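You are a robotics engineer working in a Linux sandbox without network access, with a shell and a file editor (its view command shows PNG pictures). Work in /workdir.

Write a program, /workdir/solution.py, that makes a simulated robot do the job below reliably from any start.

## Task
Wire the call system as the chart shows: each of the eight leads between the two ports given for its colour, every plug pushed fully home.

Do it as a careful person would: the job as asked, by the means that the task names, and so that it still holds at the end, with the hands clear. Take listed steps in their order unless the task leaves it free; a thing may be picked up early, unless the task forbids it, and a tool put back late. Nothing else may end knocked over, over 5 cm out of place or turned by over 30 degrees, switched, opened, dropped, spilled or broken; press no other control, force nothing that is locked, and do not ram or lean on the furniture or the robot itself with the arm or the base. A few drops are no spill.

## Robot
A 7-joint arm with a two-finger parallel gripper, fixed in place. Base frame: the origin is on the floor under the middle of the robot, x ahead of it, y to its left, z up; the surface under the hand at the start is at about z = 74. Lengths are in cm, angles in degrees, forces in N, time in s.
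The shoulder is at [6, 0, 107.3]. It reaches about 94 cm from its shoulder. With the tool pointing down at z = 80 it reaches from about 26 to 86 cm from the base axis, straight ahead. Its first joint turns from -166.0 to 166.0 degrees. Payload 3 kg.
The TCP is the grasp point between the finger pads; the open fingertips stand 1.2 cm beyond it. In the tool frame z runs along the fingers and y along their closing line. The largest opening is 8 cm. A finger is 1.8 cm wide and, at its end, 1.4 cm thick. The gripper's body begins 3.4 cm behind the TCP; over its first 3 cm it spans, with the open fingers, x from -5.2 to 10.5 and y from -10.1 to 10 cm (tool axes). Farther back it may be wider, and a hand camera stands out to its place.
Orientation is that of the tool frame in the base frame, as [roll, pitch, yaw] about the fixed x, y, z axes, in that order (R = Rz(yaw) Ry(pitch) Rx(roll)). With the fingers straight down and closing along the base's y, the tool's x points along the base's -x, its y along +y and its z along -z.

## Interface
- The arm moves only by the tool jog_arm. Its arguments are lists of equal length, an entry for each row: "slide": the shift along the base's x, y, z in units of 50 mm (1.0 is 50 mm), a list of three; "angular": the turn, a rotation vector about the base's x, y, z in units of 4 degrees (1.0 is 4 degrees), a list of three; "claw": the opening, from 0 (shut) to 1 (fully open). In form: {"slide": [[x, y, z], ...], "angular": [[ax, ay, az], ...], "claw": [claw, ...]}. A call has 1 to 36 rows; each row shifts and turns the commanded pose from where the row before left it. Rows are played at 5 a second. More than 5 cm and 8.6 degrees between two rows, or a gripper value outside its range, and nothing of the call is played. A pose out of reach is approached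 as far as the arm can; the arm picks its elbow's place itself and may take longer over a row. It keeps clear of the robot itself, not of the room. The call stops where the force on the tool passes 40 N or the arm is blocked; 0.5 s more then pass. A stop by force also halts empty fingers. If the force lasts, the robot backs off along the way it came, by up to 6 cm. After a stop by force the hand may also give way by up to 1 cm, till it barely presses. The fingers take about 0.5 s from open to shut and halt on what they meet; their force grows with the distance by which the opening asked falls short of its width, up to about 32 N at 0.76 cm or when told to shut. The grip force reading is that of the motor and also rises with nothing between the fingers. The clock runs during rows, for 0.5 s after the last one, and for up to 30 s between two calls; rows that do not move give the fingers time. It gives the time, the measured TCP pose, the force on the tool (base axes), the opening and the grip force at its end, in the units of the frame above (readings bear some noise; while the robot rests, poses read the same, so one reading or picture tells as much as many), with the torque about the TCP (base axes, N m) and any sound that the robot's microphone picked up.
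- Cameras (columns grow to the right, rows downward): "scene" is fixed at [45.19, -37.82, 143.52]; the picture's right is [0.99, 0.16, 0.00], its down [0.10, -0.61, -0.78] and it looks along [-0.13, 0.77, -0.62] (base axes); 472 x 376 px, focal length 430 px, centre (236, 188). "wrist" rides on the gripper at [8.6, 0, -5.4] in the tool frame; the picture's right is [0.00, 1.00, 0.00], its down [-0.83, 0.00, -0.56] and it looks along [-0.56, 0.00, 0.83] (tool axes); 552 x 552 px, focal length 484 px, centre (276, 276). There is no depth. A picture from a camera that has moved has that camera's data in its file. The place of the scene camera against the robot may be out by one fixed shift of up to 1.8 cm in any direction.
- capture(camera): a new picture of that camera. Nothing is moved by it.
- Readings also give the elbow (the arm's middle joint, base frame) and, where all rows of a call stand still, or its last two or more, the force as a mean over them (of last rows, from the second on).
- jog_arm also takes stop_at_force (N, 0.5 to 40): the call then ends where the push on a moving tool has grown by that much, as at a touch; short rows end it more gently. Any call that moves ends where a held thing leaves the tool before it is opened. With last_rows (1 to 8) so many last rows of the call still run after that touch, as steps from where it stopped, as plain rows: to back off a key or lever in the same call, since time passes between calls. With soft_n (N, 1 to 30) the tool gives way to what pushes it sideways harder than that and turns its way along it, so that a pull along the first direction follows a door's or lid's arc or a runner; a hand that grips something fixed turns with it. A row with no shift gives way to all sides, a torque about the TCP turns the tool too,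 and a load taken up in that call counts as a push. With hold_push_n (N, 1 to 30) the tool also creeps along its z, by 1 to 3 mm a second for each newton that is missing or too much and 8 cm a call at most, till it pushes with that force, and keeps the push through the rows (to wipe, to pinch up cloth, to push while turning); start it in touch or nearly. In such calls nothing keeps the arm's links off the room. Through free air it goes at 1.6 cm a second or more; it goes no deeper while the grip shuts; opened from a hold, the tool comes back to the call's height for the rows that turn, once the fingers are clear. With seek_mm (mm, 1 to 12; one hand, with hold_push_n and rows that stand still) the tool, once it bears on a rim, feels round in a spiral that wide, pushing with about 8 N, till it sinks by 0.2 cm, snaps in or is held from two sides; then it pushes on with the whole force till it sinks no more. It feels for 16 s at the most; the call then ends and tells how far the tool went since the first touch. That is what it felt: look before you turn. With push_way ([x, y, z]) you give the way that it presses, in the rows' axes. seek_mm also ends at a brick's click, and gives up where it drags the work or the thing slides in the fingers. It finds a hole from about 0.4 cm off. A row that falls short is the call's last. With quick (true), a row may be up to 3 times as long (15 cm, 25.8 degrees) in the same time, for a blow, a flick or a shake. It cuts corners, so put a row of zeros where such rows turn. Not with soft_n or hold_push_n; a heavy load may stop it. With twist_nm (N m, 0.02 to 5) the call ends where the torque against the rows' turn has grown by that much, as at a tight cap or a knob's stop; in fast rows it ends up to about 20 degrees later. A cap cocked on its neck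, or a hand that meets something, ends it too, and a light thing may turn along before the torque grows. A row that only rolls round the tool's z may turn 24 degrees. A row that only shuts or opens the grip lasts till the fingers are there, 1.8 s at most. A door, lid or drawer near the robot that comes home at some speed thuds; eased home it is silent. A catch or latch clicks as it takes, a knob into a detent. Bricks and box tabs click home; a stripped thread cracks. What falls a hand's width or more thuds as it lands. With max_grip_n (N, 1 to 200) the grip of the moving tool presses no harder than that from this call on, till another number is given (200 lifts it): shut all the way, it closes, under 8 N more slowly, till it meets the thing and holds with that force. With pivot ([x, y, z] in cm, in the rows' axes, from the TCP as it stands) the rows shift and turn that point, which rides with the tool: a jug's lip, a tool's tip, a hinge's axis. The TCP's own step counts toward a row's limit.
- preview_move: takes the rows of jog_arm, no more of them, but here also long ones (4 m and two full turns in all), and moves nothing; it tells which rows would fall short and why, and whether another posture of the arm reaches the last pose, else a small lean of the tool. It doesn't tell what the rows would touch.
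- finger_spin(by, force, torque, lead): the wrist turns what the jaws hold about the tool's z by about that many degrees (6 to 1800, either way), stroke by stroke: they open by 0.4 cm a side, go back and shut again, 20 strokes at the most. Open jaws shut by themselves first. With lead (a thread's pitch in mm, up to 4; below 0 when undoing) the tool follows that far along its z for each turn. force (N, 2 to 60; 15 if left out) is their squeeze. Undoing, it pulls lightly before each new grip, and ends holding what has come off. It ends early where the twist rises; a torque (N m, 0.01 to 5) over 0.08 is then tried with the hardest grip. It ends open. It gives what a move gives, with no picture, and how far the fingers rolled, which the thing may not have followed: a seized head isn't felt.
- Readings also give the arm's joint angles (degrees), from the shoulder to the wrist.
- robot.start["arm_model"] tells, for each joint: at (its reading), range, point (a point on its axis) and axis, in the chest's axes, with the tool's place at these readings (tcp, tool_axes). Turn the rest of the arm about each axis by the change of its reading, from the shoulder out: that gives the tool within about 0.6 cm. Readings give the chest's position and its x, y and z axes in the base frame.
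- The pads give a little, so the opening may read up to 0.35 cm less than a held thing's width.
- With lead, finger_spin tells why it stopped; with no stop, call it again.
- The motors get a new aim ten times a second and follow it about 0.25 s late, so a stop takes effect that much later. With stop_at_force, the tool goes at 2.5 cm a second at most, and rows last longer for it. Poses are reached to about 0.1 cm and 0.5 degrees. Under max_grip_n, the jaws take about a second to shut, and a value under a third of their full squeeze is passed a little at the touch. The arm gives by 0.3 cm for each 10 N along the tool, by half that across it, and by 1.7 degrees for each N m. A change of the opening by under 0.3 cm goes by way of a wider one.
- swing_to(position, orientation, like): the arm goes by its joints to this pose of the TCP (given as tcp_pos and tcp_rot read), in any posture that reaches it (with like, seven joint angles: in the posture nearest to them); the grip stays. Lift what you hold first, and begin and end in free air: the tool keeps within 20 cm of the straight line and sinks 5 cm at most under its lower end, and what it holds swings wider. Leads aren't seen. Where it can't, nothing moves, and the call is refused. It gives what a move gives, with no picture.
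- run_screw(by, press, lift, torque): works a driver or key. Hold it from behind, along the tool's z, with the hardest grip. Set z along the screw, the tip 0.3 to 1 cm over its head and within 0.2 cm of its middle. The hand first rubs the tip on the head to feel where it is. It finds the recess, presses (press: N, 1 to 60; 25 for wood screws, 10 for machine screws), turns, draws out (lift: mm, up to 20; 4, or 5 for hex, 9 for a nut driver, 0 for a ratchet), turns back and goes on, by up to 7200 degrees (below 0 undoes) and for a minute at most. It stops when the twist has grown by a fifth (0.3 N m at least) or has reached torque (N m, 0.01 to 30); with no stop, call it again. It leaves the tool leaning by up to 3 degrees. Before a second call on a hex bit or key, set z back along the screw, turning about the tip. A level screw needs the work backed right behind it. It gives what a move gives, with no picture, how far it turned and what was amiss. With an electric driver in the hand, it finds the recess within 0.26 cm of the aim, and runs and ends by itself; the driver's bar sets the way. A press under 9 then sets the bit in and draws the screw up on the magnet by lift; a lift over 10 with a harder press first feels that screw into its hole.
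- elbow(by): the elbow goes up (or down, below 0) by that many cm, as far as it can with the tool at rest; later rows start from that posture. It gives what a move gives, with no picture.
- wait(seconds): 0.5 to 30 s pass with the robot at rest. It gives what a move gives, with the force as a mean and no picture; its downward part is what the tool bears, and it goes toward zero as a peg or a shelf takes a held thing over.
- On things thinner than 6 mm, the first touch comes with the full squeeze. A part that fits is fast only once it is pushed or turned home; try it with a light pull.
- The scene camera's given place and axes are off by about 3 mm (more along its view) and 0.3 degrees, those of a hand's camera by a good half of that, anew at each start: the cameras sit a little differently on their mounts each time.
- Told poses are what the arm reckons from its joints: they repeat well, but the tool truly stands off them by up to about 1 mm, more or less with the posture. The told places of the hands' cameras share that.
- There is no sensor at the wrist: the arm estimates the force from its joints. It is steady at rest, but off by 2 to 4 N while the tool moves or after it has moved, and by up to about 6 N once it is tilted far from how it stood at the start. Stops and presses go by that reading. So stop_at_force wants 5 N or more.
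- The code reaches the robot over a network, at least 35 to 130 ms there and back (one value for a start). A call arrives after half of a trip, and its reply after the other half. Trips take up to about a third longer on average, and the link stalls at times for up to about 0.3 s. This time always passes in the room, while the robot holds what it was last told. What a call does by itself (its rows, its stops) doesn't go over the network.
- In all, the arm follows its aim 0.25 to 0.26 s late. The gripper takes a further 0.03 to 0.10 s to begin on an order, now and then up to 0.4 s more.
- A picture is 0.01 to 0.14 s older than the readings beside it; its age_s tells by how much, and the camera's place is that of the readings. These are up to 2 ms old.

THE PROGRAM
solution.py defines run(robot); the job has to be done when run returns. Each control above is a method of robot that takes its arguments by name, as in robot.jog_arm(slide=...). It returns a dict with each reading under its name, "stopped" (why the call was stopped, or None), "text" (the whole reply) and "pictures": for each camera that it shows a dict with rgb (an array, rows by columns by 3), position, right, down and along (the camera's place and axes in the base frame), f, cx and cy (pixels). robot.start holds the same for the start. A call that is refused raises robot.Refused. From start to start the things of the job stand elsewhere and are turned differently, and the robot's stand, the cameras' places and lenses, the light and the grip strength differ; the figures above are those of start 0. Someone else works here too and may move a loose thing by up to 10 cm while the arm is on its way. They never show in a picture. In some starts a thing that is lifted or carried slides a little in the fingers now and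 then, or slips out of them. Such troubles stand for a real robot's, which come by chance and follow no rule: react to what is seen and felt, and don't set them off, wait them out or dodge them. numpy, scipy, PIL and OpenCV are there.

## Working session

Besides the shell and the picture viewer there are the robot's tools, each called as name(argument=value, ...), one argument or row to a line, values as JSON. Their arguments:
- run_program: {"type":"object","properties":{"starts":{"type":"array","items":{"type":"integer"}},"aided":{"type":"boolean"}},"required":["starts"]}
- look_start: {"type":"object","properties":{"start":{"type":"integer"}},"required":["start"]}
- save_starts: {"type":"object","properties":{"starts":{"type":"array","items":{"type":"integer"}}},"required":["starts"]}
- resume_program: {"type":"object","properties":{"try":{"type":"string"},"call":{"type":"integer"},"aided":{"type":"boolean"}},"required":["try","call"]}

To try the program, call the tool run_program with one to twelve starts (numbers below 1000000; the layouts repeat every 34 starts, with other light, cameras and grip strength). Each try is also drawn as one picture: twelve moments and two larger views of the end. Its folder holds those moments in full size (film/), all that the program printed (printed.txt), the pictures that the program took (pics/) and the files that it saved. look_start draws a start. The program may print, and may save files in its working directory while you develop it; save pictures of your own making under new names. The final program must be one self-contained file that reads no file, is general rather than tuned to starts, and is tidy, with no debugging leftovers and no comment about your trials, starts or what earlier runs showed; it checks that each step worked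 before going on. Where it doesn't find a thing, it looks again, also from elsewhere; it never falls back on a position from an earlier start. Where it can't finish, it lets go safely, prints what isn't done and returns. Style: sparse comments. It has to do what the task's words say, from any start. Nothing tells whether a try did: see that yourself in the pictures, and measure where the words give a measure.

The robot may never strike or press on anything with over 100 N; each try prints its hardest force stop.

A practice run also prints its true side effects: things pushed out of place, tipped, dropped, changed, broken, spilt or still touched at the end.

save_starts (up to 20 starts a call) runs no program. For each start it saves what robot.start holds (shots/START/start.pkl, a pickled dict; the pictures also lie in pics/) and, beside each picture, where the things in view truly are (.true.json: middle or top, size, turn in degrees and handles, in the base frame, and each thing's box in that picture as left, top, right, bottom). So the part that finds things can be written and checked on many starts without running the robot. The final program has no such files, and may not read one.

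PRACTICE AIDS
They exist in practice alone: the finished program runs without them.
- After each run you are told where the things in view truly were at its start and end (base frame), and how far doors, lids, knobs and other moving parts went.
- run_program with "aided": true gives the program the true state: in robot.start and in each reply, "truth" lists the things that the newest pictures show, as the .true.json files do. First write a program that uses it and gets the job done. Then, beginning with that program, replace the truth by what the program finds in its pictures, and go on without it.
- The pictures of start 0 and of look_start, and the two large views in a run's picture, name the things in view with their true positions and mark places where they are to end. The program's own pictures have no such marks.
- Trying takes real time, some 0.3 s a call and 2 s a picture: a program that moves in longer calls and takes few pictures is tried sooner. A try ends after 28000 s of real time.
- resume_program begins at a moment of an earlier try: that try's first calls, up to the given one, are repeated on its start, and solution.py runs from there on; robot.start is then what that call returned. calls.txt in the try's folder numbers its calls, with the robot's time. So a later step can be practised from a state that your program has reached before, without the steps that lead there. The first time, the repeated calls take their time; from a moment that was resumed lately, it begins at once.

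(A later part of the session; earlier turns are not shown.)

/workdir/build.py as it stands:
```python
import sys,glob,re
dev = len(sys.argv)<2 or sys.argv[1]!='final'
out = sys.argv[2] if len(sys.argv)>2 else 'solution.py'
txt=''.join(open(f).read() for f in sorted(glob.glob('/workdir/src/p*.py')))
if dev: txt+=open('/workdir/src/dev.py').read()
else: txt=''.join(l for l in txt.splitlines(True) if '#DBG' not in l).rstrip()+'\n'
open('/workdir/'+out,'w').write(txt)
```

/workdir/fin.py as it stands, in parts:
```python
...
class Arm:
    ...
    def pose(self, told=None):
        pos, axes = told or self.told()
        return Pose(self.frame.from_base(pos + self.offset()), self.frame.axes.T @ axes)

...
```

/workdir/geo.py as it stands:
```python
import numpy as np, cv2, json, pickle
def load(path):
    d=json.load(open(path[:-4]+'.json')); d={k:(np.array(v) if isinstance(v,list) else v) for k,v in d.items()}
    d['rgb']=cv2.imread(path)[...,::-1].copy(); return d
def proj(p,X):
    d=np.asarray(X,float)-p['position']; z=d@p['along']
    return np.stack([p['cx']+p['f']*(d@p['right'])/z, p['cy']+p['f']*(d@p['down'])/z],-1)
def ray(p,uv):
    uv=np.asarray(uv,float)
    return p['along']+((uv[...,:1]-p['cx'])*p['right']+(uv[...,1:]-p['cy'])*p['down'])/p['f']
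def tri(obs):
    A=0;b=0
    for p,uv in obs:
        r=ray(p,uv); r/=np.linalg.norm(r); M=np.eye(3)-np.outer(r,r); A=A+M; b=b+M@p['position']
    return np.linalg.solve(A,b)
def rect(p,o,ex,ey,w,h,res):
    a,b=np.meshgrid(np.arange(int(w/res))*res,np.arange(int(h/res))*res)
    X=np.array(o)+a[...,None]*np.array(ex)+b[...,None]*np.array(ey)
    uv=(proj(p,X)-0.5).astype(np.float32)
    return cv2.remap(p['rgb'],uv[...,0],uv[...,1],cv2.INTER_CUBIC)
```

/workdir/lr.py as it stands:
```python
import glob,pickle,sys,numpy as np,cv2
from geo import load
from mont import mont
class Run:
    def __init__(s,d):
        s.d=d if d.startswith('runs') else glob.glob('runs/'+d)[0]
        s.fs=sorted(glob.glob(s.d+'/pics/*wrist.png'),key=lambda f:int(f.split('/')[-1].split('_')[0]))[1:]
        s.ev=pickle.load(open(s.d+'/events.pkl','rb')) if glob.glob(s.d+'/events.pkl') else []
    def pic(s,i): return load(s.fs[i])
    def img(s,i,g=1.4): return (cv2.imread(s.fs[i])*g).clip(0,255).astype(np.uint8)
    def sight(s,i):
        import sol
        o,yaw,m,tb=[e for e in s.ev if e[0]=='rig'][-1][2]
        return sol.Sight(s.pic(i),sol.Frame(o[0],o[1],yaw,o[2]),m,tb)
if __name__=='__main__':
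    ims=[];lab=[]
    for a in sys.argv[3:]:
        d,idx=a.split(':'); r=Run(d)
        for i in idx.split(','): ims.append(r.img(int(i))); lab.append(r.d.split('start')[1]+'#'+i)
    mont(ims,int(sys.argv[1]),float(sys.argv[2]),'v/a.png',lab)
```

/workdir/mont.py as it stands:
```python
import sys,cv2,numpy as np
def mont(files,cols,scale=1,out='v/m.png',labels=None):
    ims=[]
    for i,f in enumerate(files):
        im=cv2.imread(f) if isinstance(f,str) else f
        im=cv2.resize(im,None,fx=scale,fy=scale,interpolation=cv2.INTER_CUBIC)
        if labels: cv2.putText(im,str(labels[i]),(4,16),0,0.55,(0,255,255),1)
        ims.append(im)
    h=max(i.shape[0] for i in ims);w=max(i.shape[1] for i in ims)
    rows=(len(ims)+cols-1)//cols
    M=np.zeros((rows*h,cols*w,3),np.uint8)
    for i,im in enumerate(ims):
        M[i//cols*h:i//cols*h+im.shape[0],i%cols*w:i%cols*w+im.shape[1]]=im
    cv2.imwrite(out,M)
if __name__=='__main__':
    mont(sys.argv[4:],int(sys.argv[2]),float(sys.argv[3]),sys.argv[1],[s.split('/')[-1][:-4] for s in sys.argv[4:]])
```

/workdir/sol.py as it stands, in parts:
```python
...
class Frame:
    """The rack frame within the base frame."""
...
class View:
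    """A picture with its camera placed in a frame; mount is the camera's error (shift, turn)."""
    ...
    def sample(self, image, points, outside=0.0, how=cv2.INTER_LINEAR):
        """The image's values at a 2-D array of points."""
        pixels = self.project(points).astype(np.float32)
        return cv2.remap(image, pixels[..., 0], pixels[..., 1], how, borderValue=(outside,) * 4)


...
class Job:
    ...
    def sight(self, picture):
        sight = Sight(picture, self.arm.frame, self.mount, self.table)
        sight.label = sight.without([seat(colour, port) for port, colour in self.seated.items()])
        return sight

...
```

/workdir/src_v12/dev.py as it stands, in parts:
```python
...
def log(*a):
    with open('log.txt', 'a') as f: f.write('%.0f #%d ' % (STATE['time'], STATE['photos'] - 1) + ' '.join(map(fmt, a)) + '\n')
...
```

View /workdir/v/a.png

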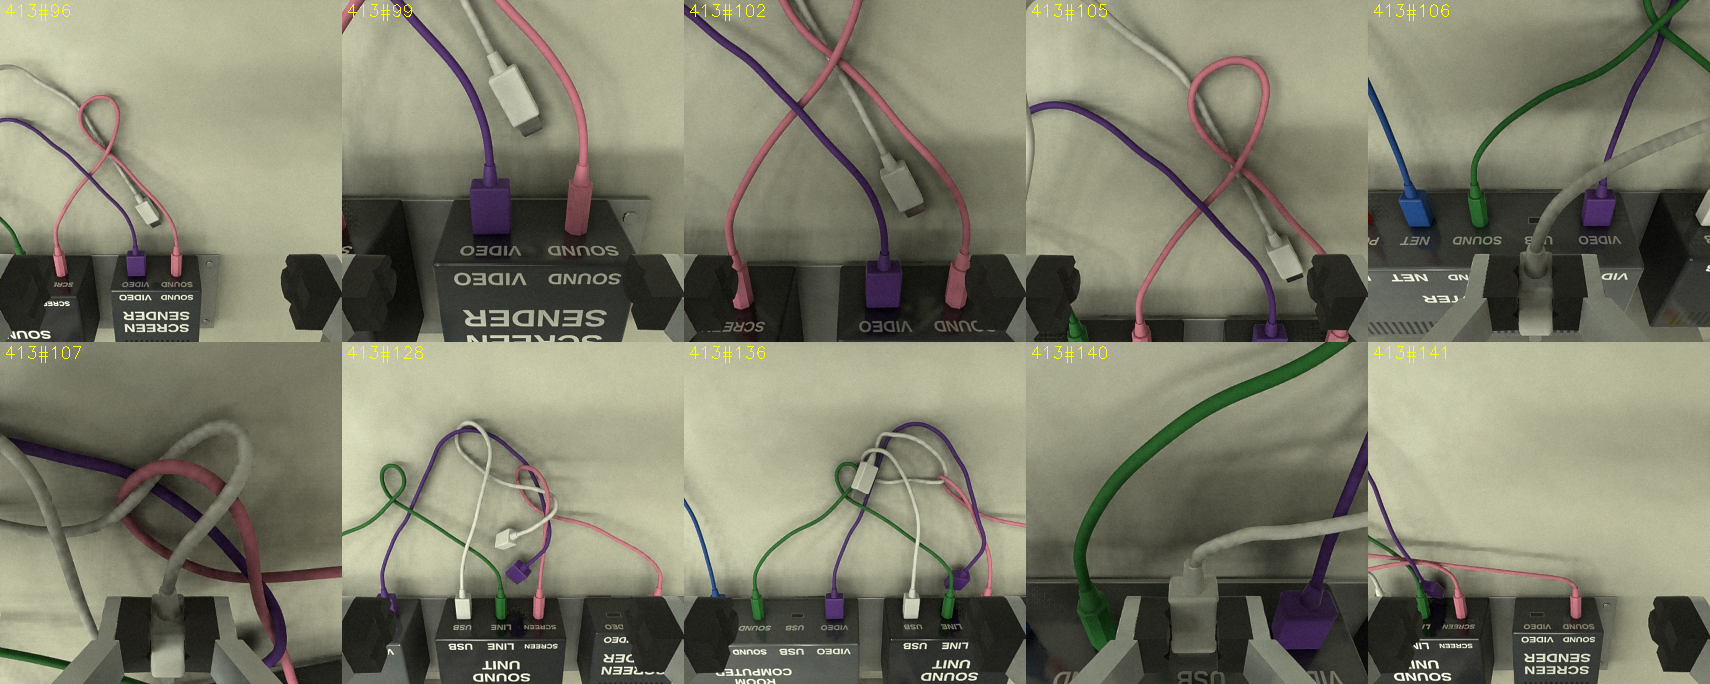

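```bash
cd /workdir && cat > t35.py <<'E'
import glob,re,sys,collections
rows=[]
for d in sorted(glob.glob('runs/0[2345]*_start*')):
    try: L=open(d+'/log.txt').read().split('\n')
    except: continue
    o=[l for l in L if ' order ' in l]
    if not o: continue
    n=int(d.split('start')[1]); b=int(d[5:8])
    if b<33: continue
    order=re.search(r'\((.*)\)',o[0]).group(1).split()
    sub=''.join({'white':'W','pink':'K','purple':'P','green':'G','red':'R'}.get(c,'') for c in order)
    c=collections.Counter(); cur=None
    for l in L:
        w=l.split()
        if len(w)>3 and w[2]=='find': c[w[3]]+=1
    pops=sum(' pop ' in l for l in L)-sum('PULL OUT' in l for l in L)
    T=[l.split()[0] for l in L if l and l.split()[0].isdigit()][-1]
    rows.append((n%34,b,n,sub,c['white'],c['pink'],c['purple'],c['green'],c['red'],pops,T))
by=collections.defaultdict(list)
for r in rows: by[r[0]].append(r)
for k in sorted(by):
    print(k,' | '.join('%d:%s %d%d%d%d p%d'%(r[1],r[3].replace('R',''),min(r[4],9),min(r[5],9),min(r[6],9),min(r[7],9),r[9]) for r in by[k]))
E
python3 t35.py
```

```text
0 37:KPGW 4232 p1 | 40:KPGW 4242 p1 | 51:KPGW 4252 p1
1 33:KGWP 4372 p0 | 37:KGWP 4392 p0 | 40:KGWP 3342 p0 | 42:KGWP 2232 p0 | 51:KGWP 3372 p0
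2 37:GWKP 2262 p0 | 37:GWKP 2232 p0 | 40:GWKP 3263 p0 | 42:GWKP 3232 p0 | 49:KPGW 5222 p0 | 51:KPGW 3222 p0
3 37:KGPW 2223 p0 | 40:KGPW 2223 p0 | 42:KGPW 2222 p0 | 47:KGPW 2222 p0 | 51:KGPW 2222 p0
4 37:KPGW 2222 p0 | 40:KPGW 2222 p0 | 51:KPGW 2222 p0
5 37:PGWK 2242 p1 | 40:PGWK 2242 p1 | 42:PGWK 2242 p1 | 47:PGWK 2242 p1 | 49:KPGW 6222 p0 | 51:KPGW 9294 p4
6 33:KPGW 9222 p0 | 37:KPGW 5222 p0 | 40:KPGW 4222 p0 | 51:KPGW 8222 p0
7 37:PGWK 2422 p1 | 37:PGWK 2422 p0 | 40:PGWK 2429 p0 | 42:PGWK 2329 p0 | 47:KPGW 4223 p0 | 48:PGWK 2334 p1 | 48:PGWK 2335 p1 | 49:KPGW 4225 p0 | 51:KPGW 4224 p0
8 38:PWKG 2222 p0 | 42:PWKG 2222 p0 | 47:PWKG 2222 p0 | 49:KPGW 6222 p0 | 51:KPGW 4222 p0
9 38:GWKP 2222 p0 | 49:KPGW 4222 p0 | 51:KPGW 4232 p1
10 38:KPGW 5222 p0 | 42:KPGW 4222 p0 | 47:KPGW 4222 p0
11 38:KGWP 2222 p0
12 38:KPGW 5222 p0
13 38:GWPK 2342 p0
14 33:GPWK 2522 p0 | 38:GPWK 2322 p0 | 49:KGPW 4222 p0
15 38:GPWK 2222 p0
16 38:PWKG 2222 p0
17 38:PGWK 2222 p0 | 49:KPGW 6222 p0
18 37:GWKP 2222 p0 | 38:GWKP 2232 p0 | 49:KPGW 2222 p0
19 33:KGWP 2234 p0 | 38:KGWP 2232 p0
21 42:GWKP 2222 p0 | 47:GWKP 2222 p0
22 40:KPGW 2222 p0 | 42:KPGW 2222 p0 | 47:KPGW 2222 p0
23 42:GPWK 2322 p0 | 47:GPWK 2322 p0 | 49:KGPW 2232 p0
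24 33:KGWP 2222 p0 | 34:WKPG 0000 p0 | 35:WKPG 0000 p0 | 36:WKPG 0000 p0 | 40:KGWP 2239 p4 | 42:KGWP 2229 p0 | 47:KGWP 2239 p0 | 48:KGWP 2224 p0 | 48:KGWP 2226 p0 | 48:KGWP 2224 p0 | 51:KGWP 2224 p0
27 33:KGPW 2392 p0 | 37:KGPW 4222 p0
28 33:KGWP 2232 p0
29 33:KPGW 4223 p0
30 33:PGWK 2222 p0
31 33:KPGW 4222 p0 | 47:KPGW 3222 p0
32 33:GPWK 2842 p1 | 40:KPGW 2222 p0 | 47:PGWK 2432 p1 | 49:KPGW 3222 p0
33 33:GPWK 2322 p0 | 40:GPWK 9922 p0 | 42:GPWK 2222 p0 | 47:GPWK 2942 p0 | 48:GPWK 2942 p0 | 48:GPWK 2722 p0 | 48:GPWK 3792 p1 | 49:KGPW 9262 p0 | 49:KGPW 3222 p0 | 51:KGPW 3222 p0
```

```bash
cd /workdir && cat > t36.py <<'E'
import glob,sys,numpy as np,cv2
from lr import Run
from mont import mont
import sol
def top(r,idx):
    x,y=np.meshgrid(np.arange(0,-36,-0.12),np.arange(56,14,-0.12),indexing='ij')
    P=np.stack([x,y,0*x+0.3],-1); out=None
    for i in idx:
        s=r.sight(i); im=s.sample(np.ascontiguousarray(s.rgb[...,::-1]),P); ok=s.sample(s.label,P,sol.HIDDEN,cv2.INTER_NEAREST)!=sol.HIDDEN
        if out is None: out=im*ok[...,None]; have=ok
        else: out=np.where(have[...,None],out,im*ok[...,None]); have=have|ok
    return (out*1.3).clip(0,255).astype(np.uint8)
ims=[];lab=[]
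for k in [2,5,8,9,17,18,7,14,23,32,33,21]:
    d=[d for d in sorted(glob.glob('runs/0[345]*_start*')) if int(d.split('start')[1])%34==k and int(d[5:8]) in (33,38,40,42,47,49,51) and glob.glob(d+'/events.pkl')][-1]
    ims.append(top(Run(d),[0,1])); lab.append(str(k))
mont(ims,6,0.85,'v/a.png',lab)
E
python3 build.py dev sol.py; python3 t36.py
```

```text
(no output)
```

View /workdir/v/a.png

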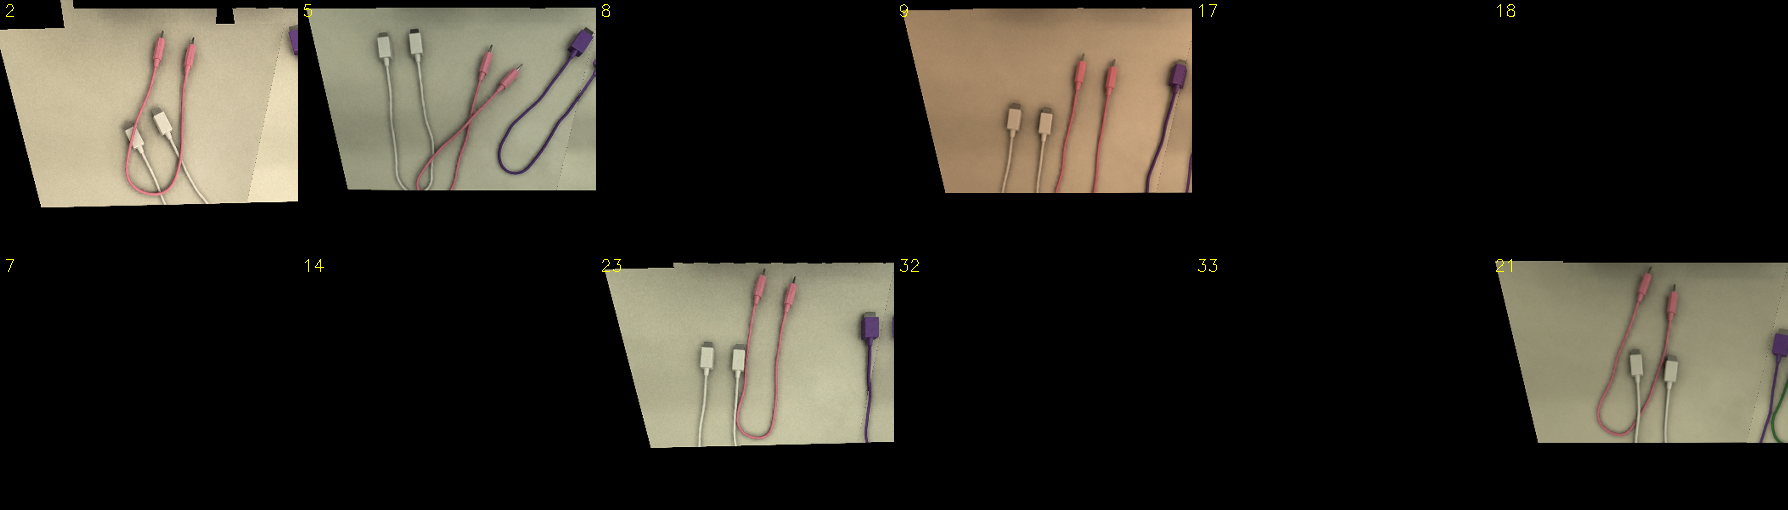

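```bash
cd /workdir && cat > t36.py <<'E'
import glob,sys,numpy as np,cv2
from lr import Run
from geo import load
from mont import mont
import sol
def top(r):
    x,y=np.meshgrid(np.arange(0,-36,-0.12),np.arange(52,14,-0.12),indexing='ij')
    P=np.stack([x,y,0*x+0.3],-1)
    o,yaw,m,tb=[e for e in r.ev if e[0]=='rig'][-1][2]
    v=sol.View(load(sorted(glob.glob(r.d+'/pics/*scene.png'))[0]),sol.Frame(o[0],o[1],yaw,o[2]))
    out=v.sample(np.ascontiguousarray(v.rgb[...,::-1]),P)
    for i in range(4):
        s=r.sight(i)
        if s.pos[1]<25: continue
        im=s.sample(np.ascontiguousarray(s.rgb[...,::-1]),P); ok=s.sample(s.label,P,sol.HIDDEN,cv2.INTER_NEAREST)!=sol.HIDDEN
        out=np.where(ok[...,None],im,out)
    return (out*1.3).clip(0,255).astype(np.uint8)
ims=[];lab=[]
for k in [2,5,8,9,17,18,7,14,23,32,33,21]:
    d=[d for d in sorted(glob.glob('runs/0[345]*_start*')) if int(d.split('start')[1])%34==k and int(d[5:8]) in (33,38,40,42,47,49,51) and glob.glob(d+'/events.pkl')][-1]
    ims.append(top(Run(d))); lab.append(str(k))
mont(ims,6,0.95,'v/a.png',lab)
E
python3 t36.py
```

```text
(no output)
```

View /workdir/v/a.png

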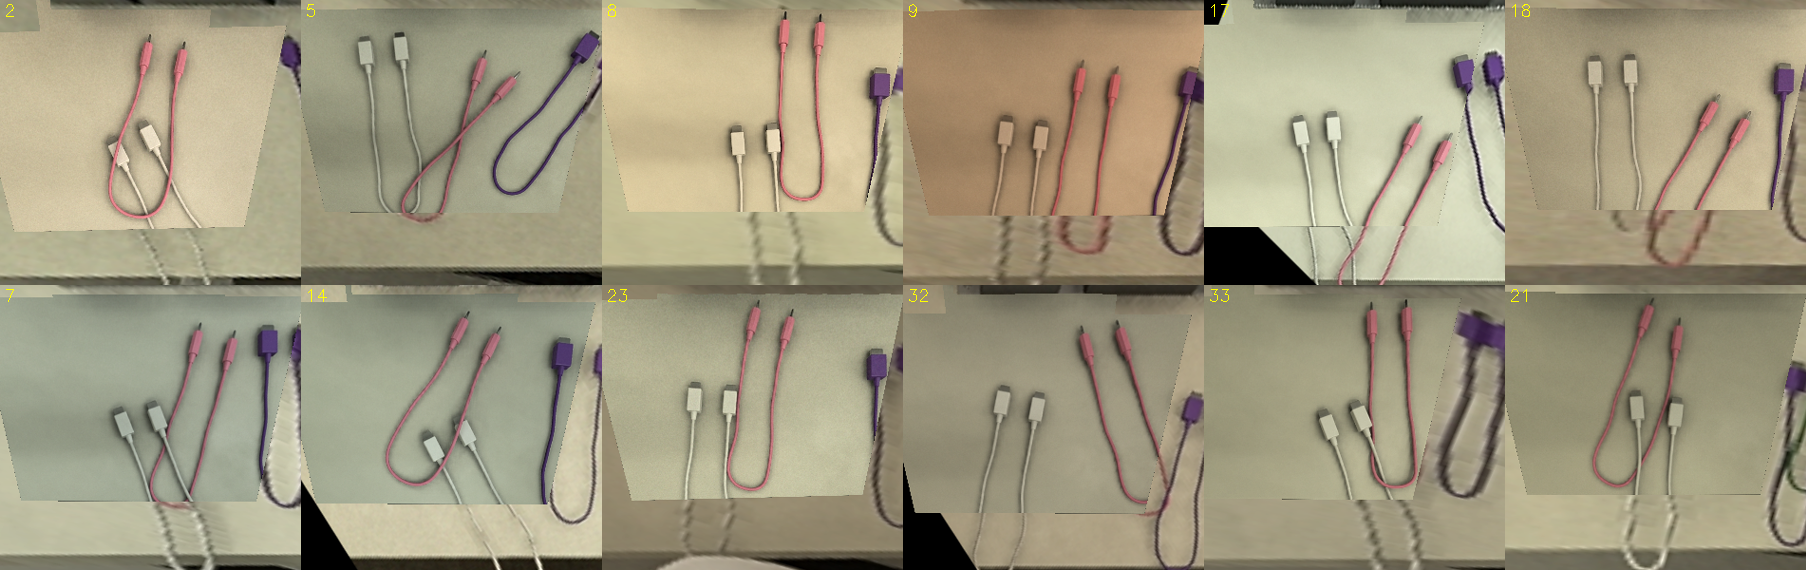

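```bash
cd /workdir && sed -n 376,408p runs/051_start413/log.txt | cut -c1-150; python3 lr.py 5 0.62 051_start413:420,423,426,427,428,429,430,432,433,434; ls runs/051_start413/film | head -20
```

```text
2722 #414 grip 2.57 rel [-0.31 0.60 0.80] skew 0.00 gap 2.75 lean 20 entry [0.00 0.00]
2728 #417 pinch 0.83 [-15.13 14.65 4.11] [-92.21 -9.00] gap 2.18 head/behind (-72.21 10.10) entry [0.00 -0.70]
2742 #417 take 0.34 [0.04 0.09 -0.01] (3.00 -0.70 -1.00)
2743 #417 spot -10.00 16.00 hand [-19.15 20.27 1.48] [-45.00 -9.00] 6.02
2768 #420 find purple 2 (([-16.46 10.61 0.92 -43.43] 0.82))
2774 #423 inspect purple [-16.47 10.63 0.91 -42.62 -0.51 95.30] 0.82 
2774 #423 grip 1.17 rel [-1.14 1.11 -0.02] skew 12.00 gap 3.39 lean 20 entry [-1.21 -0.70]
2780 #426 pinch 0.28 [-18.58 12.85 1.28] [-71.90 -0.00] gap 1.59 head/behind (-71.90 3.10) entry [0.00 1.40]
2791 #426   !move [-18.48 12.86 1.69] None (3.00 -2.60 1.00) stopped in row 5: the force on the tool changed by as much as was asked; the commanded po
2791 #426 take -1 [0.10 0.00 0.41] (3.00 -2.60 1.00)
2802 #427   !move [-11.38 12.75 17.21] None (5.30 -1.80 -9.30) stopped in row 5: the force on the tool changed by as much as was asked; the commanded 
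2802 #427 SNAG [-11.38 12.75 17.21] [2.47 -5.02 -9.30]
2805 #428   !move [-9.71 10.82 17.68] None (0.80 4.90 -5.20) stopped in row 4: the force on the tool changed by as much as was asked; the commanded po
2805 #428 SNAG [-9.71 10.82 17.68] [4.03 2.90 -5.20]
2809 #429   !move [-7.59 11.87 18.89] None (5.20 -2.70 -6.40) stopped in row 6: the force on the tool changed by as much as was asked; the commanded p
2809 #429 SNAG [-7.59 11.87 18.89] [1.77 -5.59 -6.40]
2812 #430   !move [-6.90 10.33 18.85] None (-1.20 3.80 -8.30) stopped in row 6: the force on the tool changed by as much as was asked; the commanded p
2812 #430 SNAG [-6.90 10.33 18.85] [1.84 3.54 -8.30]
2816 #431   !move [-6.10 11.43 19.21] None (1.80 0.90 -8.70) stopped in row 4: the force on the tool changed by as much as was asked; the commanded po
2816 #431 SNAG [-6.10 11.43 19.21] [1.91 -0.64 -8.70]
2819 #432   !move [-5.12 11.28 19.15] None (1.30 1.10 -7.60) stopped in row 4: the force on the tool changed by as much as was asked; the commanded po
2819 #432 SNAG [-5.12 11.28 19.15] [1.70 -0.14 -7.60]
2824 #433   !move [-10.79 9.81 18.93] None (6.60 -2.80 -9.00) stopped in row 7: the force on the tool passed its limit at 44 N (the readings are from 
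2825 #433 SWING (63.30 6.10 -7.60 131.00 1.30 52.10 45.80)
2827 #433   !move [-12.45 9.43 18.85] None (9.20 1.70 -17.90) stopped in row 3: the force on the tool passed its limit at 50 N (the readings are from 
2830 #434   !move [-13.54 8.33 18.32] None (5.60 9.10 -18.00) stopped in row 2: the force on the tool passed its limit at 53 N (the readings are from 
2831 #434   !move [-13.15 8.53 18.73] None (5.30 7.70 -16.90) stopped in row 1: the force on the tool passed its limit at 46 N (the readings are from 
2831 #434 SWING (61.50 3.80 -5.50 135.50 -1.70 50.50 37.60)
2833 #434   !move [-14.04 8.17 18.36] None (8.80 12.80 -18.70) stopped in row 2: the force on the tool passed its limit at 45 N (the readings are from
2833 #435 find purple 2 (([-16.60 9.89 0.87 -45.41] 0.80))
2836 #435   !move [-18.51 5.81 10.07] pop (3.50 2.50 -0.80) None
2838 #436   !move [-18.62 13.65 10.04] pop (5.70 -0.90 -1.00) None
2840 #438 inspect purple [-16.51 9.95 0.87 -44.77 -0.46 96.14] 0.74 
00_0s.png
01_91s.png
02_193s.png
03_384s.png
04_745s.png
05_1025s.png
06_1266s.png
07_1729s.png
08_2366s.png
09_2908s.png
10_3397s.png
11_3902s.png
```

View /workdir/v/a.png

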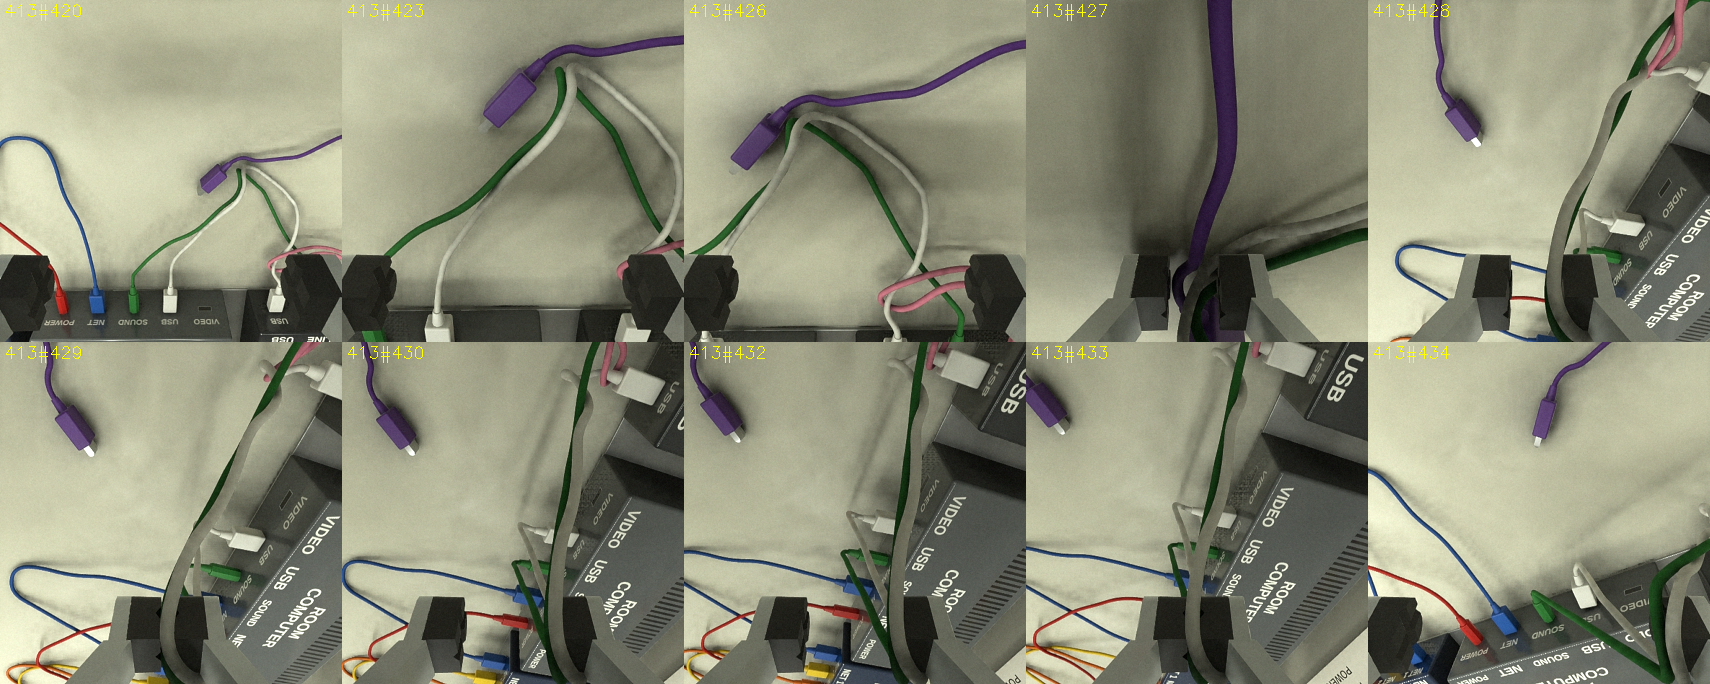

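```bash
cd /workdir && for f in runs/0[2345]*_start*/log.txt; do n=$(grep -c ' SNAG ' $f); l=$(grep -c 'passed its limit' $f); if [ $n -gt 0 ] || [ $l -gt 0 ]; then echo "$(dirname $f | cut -c6-) snag=$n lim=$l $(grep ' SNAG ' $f | awk '{printf "%s(z%s) ", $1,$6}' | cut -c1-120) $(grep 'passed its limit' $f | awk '{printf "L%s%s,%s,%s ", $1,$4,$5,$6}' | cut -c1-100)"; fi; done | tail -40
```

```text
024_start12 snag=1 lim=0 768(z13.13])  
024_start27 snag=0 lim=1  L489[-15.09,33.22,2.24] 
024_start6 snag=0 lim=1  L1494[-12.35,-28.26,1.25] 
028_start1 snag=1 lim=1 433(z20.36])  L511[-8.94,30.23,1.28] 
028_start11 snag=0 lim=1  L404[-14.44,-2.54,2.33] 
028_start9 snag=6 lim=0 104(z8.35]) 107(z10.31]) 110(z10.51]) 113(z11.73]) 117(z12.50]) 121(z13.37])  
030_start20 snag=2 lim=0 602(z4.61]) 607(z13.88])  
030_start22 snag=0 lim=1  L437[-16.63,-18.32,2.14] 
030_start23 snag=0 lim=1  L324[-7.07,-16.70,1.29] 
030_start25 snag=0 lim=2  L863[-18.52,25.85,1.30] L864[-18.52,25.85,1.31] 
033_start19 snag=0 lim=1  L898[-20.31,1.96,1.28] 
033_start27 snag=0 lim=2  L536[-14.80,33.15,2.33] L1013[-16.97,25.16,2.57] 
033_start6 snag=2 lim=1 928(z12.62]) 1019(z12.94])  L385[-6.52,-6.50,1.28] 
037_start2 snag=0 lim=1  L849[-7.77,10.90,1.27] 
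037_start35 snag=1 lim=0 1124(z11.82])  
038_start50 snag=0 lim=1  L412[-25.04,-10.62,1.33] 
040_start58 snag=7 lim=1 958(z3.82]) 959(z4.26]) 960(z4.85]) 1442(z2.69]) 1827(z2.60]) 2150(z2.76]) 2155(z11.68])  L1342[-14.77,-17.09,1.30] 
040_start70 snag=0 lim=1  L936[-13.97,12.65,1.34] 
040_start74 snag=0 lim=1  L882[-13.93,28.97,1.28] 
042_start109 snag=0 lim=1  L1637[-28.84,-15.10,1.27] 
042_start126 snag=0 lim=1  L2177[-24.35,-44.43,2.22] 
043_start109 snag=0 lim=2  L995[-17.03,11.03,1.36] L1096[-15.68,11.73,1.31] 
047_start160 snag=0 lim=1  L1353[-27.89,8.30,1.36] 
047_start167 snag=0 lim=1  L450[-14.89,-16.79,1.28] 
047_start169 snag=0 lim=1  L781[-13.79,-17.09,1.27] 
048_start194 snag=0 lim=2  L450[-17.90,-15.36,1.29] L830[-20.07,-0.29,1.27] 
048_start211 snag=6 lim=1 743(z1.60]) 744(z1.59]) 744(z1.57]) 745(z1.57]) 746(z1.57]) 747(z1.57])  L680[-21.40,2.09,1.29] 
048_start228 snag=2 lim=2 725(z1.67]) 726(z1.73])  L456[-16.97,-15.28,1.69] L680[-23.71,0.99,1.35] 
048_start271 snag=0 lim=1  L216[-22.65,-30.05,1.24] 
049_start179 snag=0 lim=1  L428[-7.64,-7.64,1.34] 
049_start245 snag=0 lim=1  L919[-20.47,20.06,1.25] 
051_start412 snag=0 lim=1  L668[-23.53,-14.38,1.31] 
051_start413 snag=6 lim=7 2802(z17.21]) 2805(z17.68]) 2809(z18.89]) 2812(z18.85]) 2816(z19.21]) 2819(z19.15])  L2824[-10.79,9.81,18.93] L2827[-12.45,9.43,18.85] L2830[-13.54,8.33,18.32] L2831[-13.15,8.53,18.73] 
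051_start414 snag=4 lim=0 893(z13.02]) 944(z12.55]) 994(z11.25]) 1000(z17.83])  
```

```bash
cd /workdir && for r in 051_start412 049_start179 049_start245 048_start271 047_start169 047_start167; do grep -B3 -A2 'passed its limit' runs/$r/log.txt | cut -c1-135; echo; done; grep 'passed its limit' runs/051_start412/log.txt | cut -c60-; awk '$2>660 && $2<672' runs/051_start412/calls.txt
```

```text
652 #87 inspect blue [-22.43 -16.72 0.44 -65.09 -0.77 3.45] 0.87 
652 #87 grip 1.29 rel [-1.36 0.19 1.04] skew -32.00 gap 3.99 lean 13 entry [0.00 0.00]
658 #90 pinch 0.06 [-23.53 -14.36 1.28] [-65.09 -0.00] gap 1.50 head/behind (-65.09 2.60) entry [0.35 0.61]
668 #90   !move [-23.53 -14.38 1.31] None (1.30 0.90 -0.50) stopped in row 4: the force on the tool passed its limit at 40 N (the readi
669 #90 take 0.59 [-0.00 -0.01 0.02] (1.60 0.80 -0.40)
670 #90 spot -23.00 -23.00 hand [-25.36 -21.90 1.35] [-25.00 -0.00] 1.65

412 #53 inspect red [-4.77 -4.06 0.56 51.52 -1.61 0.05] 0.87 
412 #53 grip 1.12 rel [-1.46 0.20 1.02] skew -32.00 gap 3.43 lean 20 entry [0.00 0.00]
419 #56 pinch 0.20 [-7.68 -7.61 1.28] [29.52 0.00] gap 2.25 head/behind (49.52 4.60) entry [0.00 0.00]
428 #56   !move [-7.64 -7.64 1.34] None (-1.40 1.00 -0.30) stopped in row 4: the force on the tool passed its limit at 40 N (the readin
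431 #56 take 0.34 [0.04 -0.03 0.06] (-0.90 0.30 0.40)
432 #56 spot -12.00 -8.00 hand [-16.17 -9.94 1.35] [5.00 0.00] 0.85

861 #118 take 0.36 [-0.02 -0.00 -0.01] (0.50 -0.50 1.00)
906 #118 LIFTED [-23.96 14.13 13.69]
906 #118 spot -9.00 20.00 hand [-20.60 20.00 1.35] [0.00 0.00] 0.44
919 #119   !move [-20.47 20.06 1.25] None (0.40 0.20 0.80) stopped in row 2: the force on the tool passed its limit at 40 N (the readin
933 #120 find green 1 (([-11.72 14.55 0.60 -69.99] 0.82) ([-15.16 4.09 0.59 -46.76] 0.84))
939 #123 inspect green [-11.86 14.43 0.98 -61.48 -19.60 13.65] 0.81 

195 #32 grip 1.96 rel [-0.08 -0.04 1.25] skew -12.00 gap 2.52 lean 6 entry [-1.75 3.03]
201 #35 pinch 1.03 [-16.43 -23.65 1.28] [53.69 0.00] gap 2.18 head/behind (33.69 3.10) entry [-1.40 2.42]
206 #38 pinch 0.69 [-22.56 -30.03 1.28] [61.69 0.00] gap 1.64 head/behind (61.69 12.10) entry [0.00 0.00]
216 #38   !move [-22.65 -30.05 1.24] None (-0.10 1.50 1.50) stopped in row 3: the force on the tool passed its limit at 40 N (the readi
218 #38 take 0.35 [-0.09 -0.01 -0.05] (-0.10 1.90 1.30)
219 #38 spot -12.00 -28.00 hand [-22.97 -33.11 1.35] [25.00 0.00] 2.50

774 #112 take 0.60 [0.05 -0.04 0.03] (-1.10 1.50 1.90)
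775 #112 spot -12.00 -14.00 hand [-14.36 -15.10 1.35] [25.00 0.00] 1.95
779 #112   !move [-13.93 -15.09 2.17] None (2.20 1.40 0.40) stopped in row 15: the force on the tool changed by as much as was asked; t
781 #113   !move [-13.79 -17.09 1.27] None (-0.30 -0.70 1.50) stopped in row 1: the force on the tool passed its limit at 40 N (the rea
794 #114 find orange 1 (([-11.50 -14.75 0.59 54.85] 0.82))
800 #117 inspect orange [-11.44 -14.67 0.48 54.99 0.52 -3.21] 0.78 

441 #64 take 0.35 [0.05 0.09 -0.04] (1.10 -1.10 0.90)
442 #64 spot -19.00 -18.00 hand [-24.08 -15.63 1.35] [-25.00 -0.00] 2.03
448 #64   !move [-16.73 -16.50 2.05] None (2.10 -1.80 1.10) stopped in row 27: the force on the tool changed by as much as was asked; t
450 #65   !move [-14.89 -16.79 1.28] None (0.20 -0.30 1.00) stopped in row 5: the force on the tool passed its limit at 40 N (the readi
464 #66 find blue 1 (([-5.76 -25.16 0.53 -42.80] 0.81))
470 #69 inspect blue [-5.69 -25.14 0.43 -43.80 0.87 3.36] 0.84 

 stopped in row 4: the force on the tool passed its limit at 40 N (the readings are from after the stop); the commanded pose is now the measured one
315 662.4 s jog_arm
316 665.3 s jog_arm
317 666.3 s jog_arm
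318 667.7 s jog_arm
319 669.1 s jog_arm
320 670.2 s jog_arm
```

```bash
cd /workdir && python3 sl.py '051_start414' | cut -c1-420; python3 sl.py '051_start407' | cut -c1-300
```

```text
== runs/051_start414/log.txt ['1378', '#233']
   13 #3  order (blue yellow orange red pink purple green white)
  ok: blue
   107 #19 blue 1 #22(-12.6 -17.4 0.5 y-40 p-1 r2) g7.50 #25p0.04@-15 -15 b3.1 TAKE0.49 spot -20 -15
  ok: blue yellow yellow orange
   337 #47 orange 1 #50(-4.6 -20.2 0.5 y25 p0 r-5) g2.25 #53p1.01@-13 -24 b9.1 #56p1.91@-19 -28 b16.6
  ok: red
   422 #63 red 1 #66(-4.0 -3.6 0.6 y51 p-2 r-2) gnone #69p0.27@-8 -8 b5.6 TAKE0.35 spot -12 -9
  ok: red pink pink purple purple green green white
   849 #114 white 1 #117(-15.9 33.8 0.6 y83 p-0 r11) g0.42 TAKE1.54 !F(-18 30 11) LOW WAY !F(-14 21 6) spot -22 21 !F(-14 22 6) !F(-7 21 13) SNAG
   903 #121 white 1 #124(-15.1 26.2 0.6 y102 p-1 r7) g0.62 TAKE1.54 !F(-16 26 11) LOW WAY !F(-14 21 6) spot -23 11 !F(-15 21 6) !F(-8 21 13) SNAG
   954 #128 white 1 #131(-12.8 25.5 0.8 y100 p-5 r11) g0.50 TAKE1.54 !F(-13 20 11) LOW WAY !F(-13 19 6) spot -11 8 !F(-12 19 6) !F(-7 19 11) SNAG !F(-7 21 18) SNAG
   1008 #136 white 1 #139(-6.9 23.7 0.9 y75 p-13 r7) gnone #142p0.97@-9 15 b9.6 TAKE0.00
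   1045 #144 white 1 #147(-3.2 21.9 0.8 y41 p-19 r6) gnone #150p0.89@-9 16 b8.6 TAKE0.35 spot -9 8 !F(-14 13 2)
   1088 #152 white 1 #155(-4.1 12.9 1.0 y-8 p-16 r-0) gnone #158p0.09@-7 13 b3.1 TAKE0.35 spot -16 -2 !F(-11 9 2) !F(-10 11 1)
  ok: white
   1175 #165 orange 1 #168(-4.6 -20.2 0.6 y25 p-0 r-8) g2.19 #171p1.31@-7 -21 b2.6 #174p1.95@-19 -28 b16.6
   1196 #175 orange 1 #178(-4.6 -20.2 0.5 y25 p-1 r-10) g2.60 #181p1.35@-7 -21 b2.6 #184p2.08@-13 -25 b9.6 TAKE0.62 spot -12 -18 !F(-14 -19 2)
  ok: orange
== runs/051_start407/log.txt ['1264', '#208']
   12 #3  order (yellow orange red blue pink green purple white)
  ok: yellow yellow orange
   191 #29 orange 1 #32(-13.6 -22.2 0.5 y26 p2 r-2) g2.10 #35p1.05@-16 -24 b3.1 #38p0.68@-22 -30 b12.1 TAKE0.31 spot -12 -28
   240 #40 orange 1 #43(-14.3 -24.8 0.7 y42 p-6 r-0) g1.55 #46p0.44@-18 -28 b5.1 TAKE0.43 spot -19 -17
  ok: orange red red
   436 #64 blue 1 #67(-7.7 -15.3 0.5 y46 p-0 r-4) g9.00 #70(-9.5 -13.9 0.6 y34 p3 r-2) g1.27 #73p0.09@-10 -18 b3.1 TAKE0.51 spot -11 -20
   493 #75 blue 1 #78(-10.9 -16.6 0.5 y48 p-1 r-5) g1.36 #81(-12.3 -14.4 0.5 y49 p-0 r-7) g7.32 #84p0.18@-13 -19 b3.1 TAKE0.51 spot -20 -15 !F(-17 -18 3) !F(-15 -19 2)
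   547 #86 blue 1 #89(-12.3 -16.1 0.5 y50 p-0 r-10) g1.00 #92(-14.4 -13.8 0.5 y54 p-0 r-9) g5.06 #95p0.05@-14 -18 b2.6 TAKE0.59 spot -15 -6 !F(-15 -16 2) !F(-15 -18 2)
  ok: blue blue pink pink green green purple purple
   967 #137 white 1 #140(-15.3 37.8 0.7 y45 p-5 r5) g10.77 #143(-17.9 38.0 0.6 y30 p-3 r2) g1.07 #146p0.72@-23 31 b10.1 #149p0.43@-23 35 b5.6 TAKE0.35 spot -20 25
  ok: white
   1105 #159 white 1 #162(-16.4 36.8 0.8 y92 p1 r-14) g0.17 TAKE1.52 insT SEATED sound USB 16 !reach SWING !reach PRESS power OUT 1 g0.00 TAKE1.05 pressed [-1.79 -31.51 4.52] (-16.00 -11.00 6.70) None !reach SWING !reach
```

```bash
cd /workdir && cat > t37.py <<'E'
import glob,re
tot=0
for d in sorted(glob.glob('runs/0[345]*_start*')):
    try: L=open(d+'/log.txt').read().split('\n')
    except: continue
    out=[];col=None;pose=None;gr=False
    for l in L:
        w=l.split()
        if len(w)<4: continue
        if w[2]=='inspect': col=w[3]; pose=list(map(float,re.search(r'\[(.*?)\]',l).group(1).split()))
        if w[2]=='held' and col in('white','purple','blue','yellow'):
            g=float(w[6])
            if 0.9<g<1.25: out.append('%s%s:r%d,p%d'%(col[0],w[0],pose[5],pose[4]))
    tot+=1
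    if out: print(d[5:],' '.join(out))
print(tot)
E
python3 t37.py
```

```text
030_start26 w844:r35,p0
033_start27 p839:r112,p0
040_start67 w2467:r80,p-2 w2520:r6,p-5 w2573:r1,p-5 w2759:r30,p6 w2804:r85,p3 w2900:r22,p-5
042_start110 b573:r70,p-7 b670:r112,p-3 b1561:r99,p-3 b1611:r104,p0 b1673:r120,p-3 b1746:r-50,p-3 b1830:r128,p-3 b1914:r1,p-4 b2045:r81,p-4 b2104:r59,p2 b2152:r63,p0 b2201:r58,p0 b2256:r58,p0 b2302:r-14,p0 b2384:r-15,p-1 b2441:r58,p1
048_start271 p1737:r-52,p-9 p2089:r89,p13 p2134:r6,p0
051_start413 w902:r-1,p0 p1743:r95,p-2 p1786:r84,p-14 p1835:r83,p-21 p1880:r55,p-9 p1926:r82,p-22 p2040:r68,p0 p2106:r48,p-2 w2218:r52,p3 w2272:r119,p-4 w2321:r89,p-4 p2694:r95,p0 p3017:r88,p0
130
```

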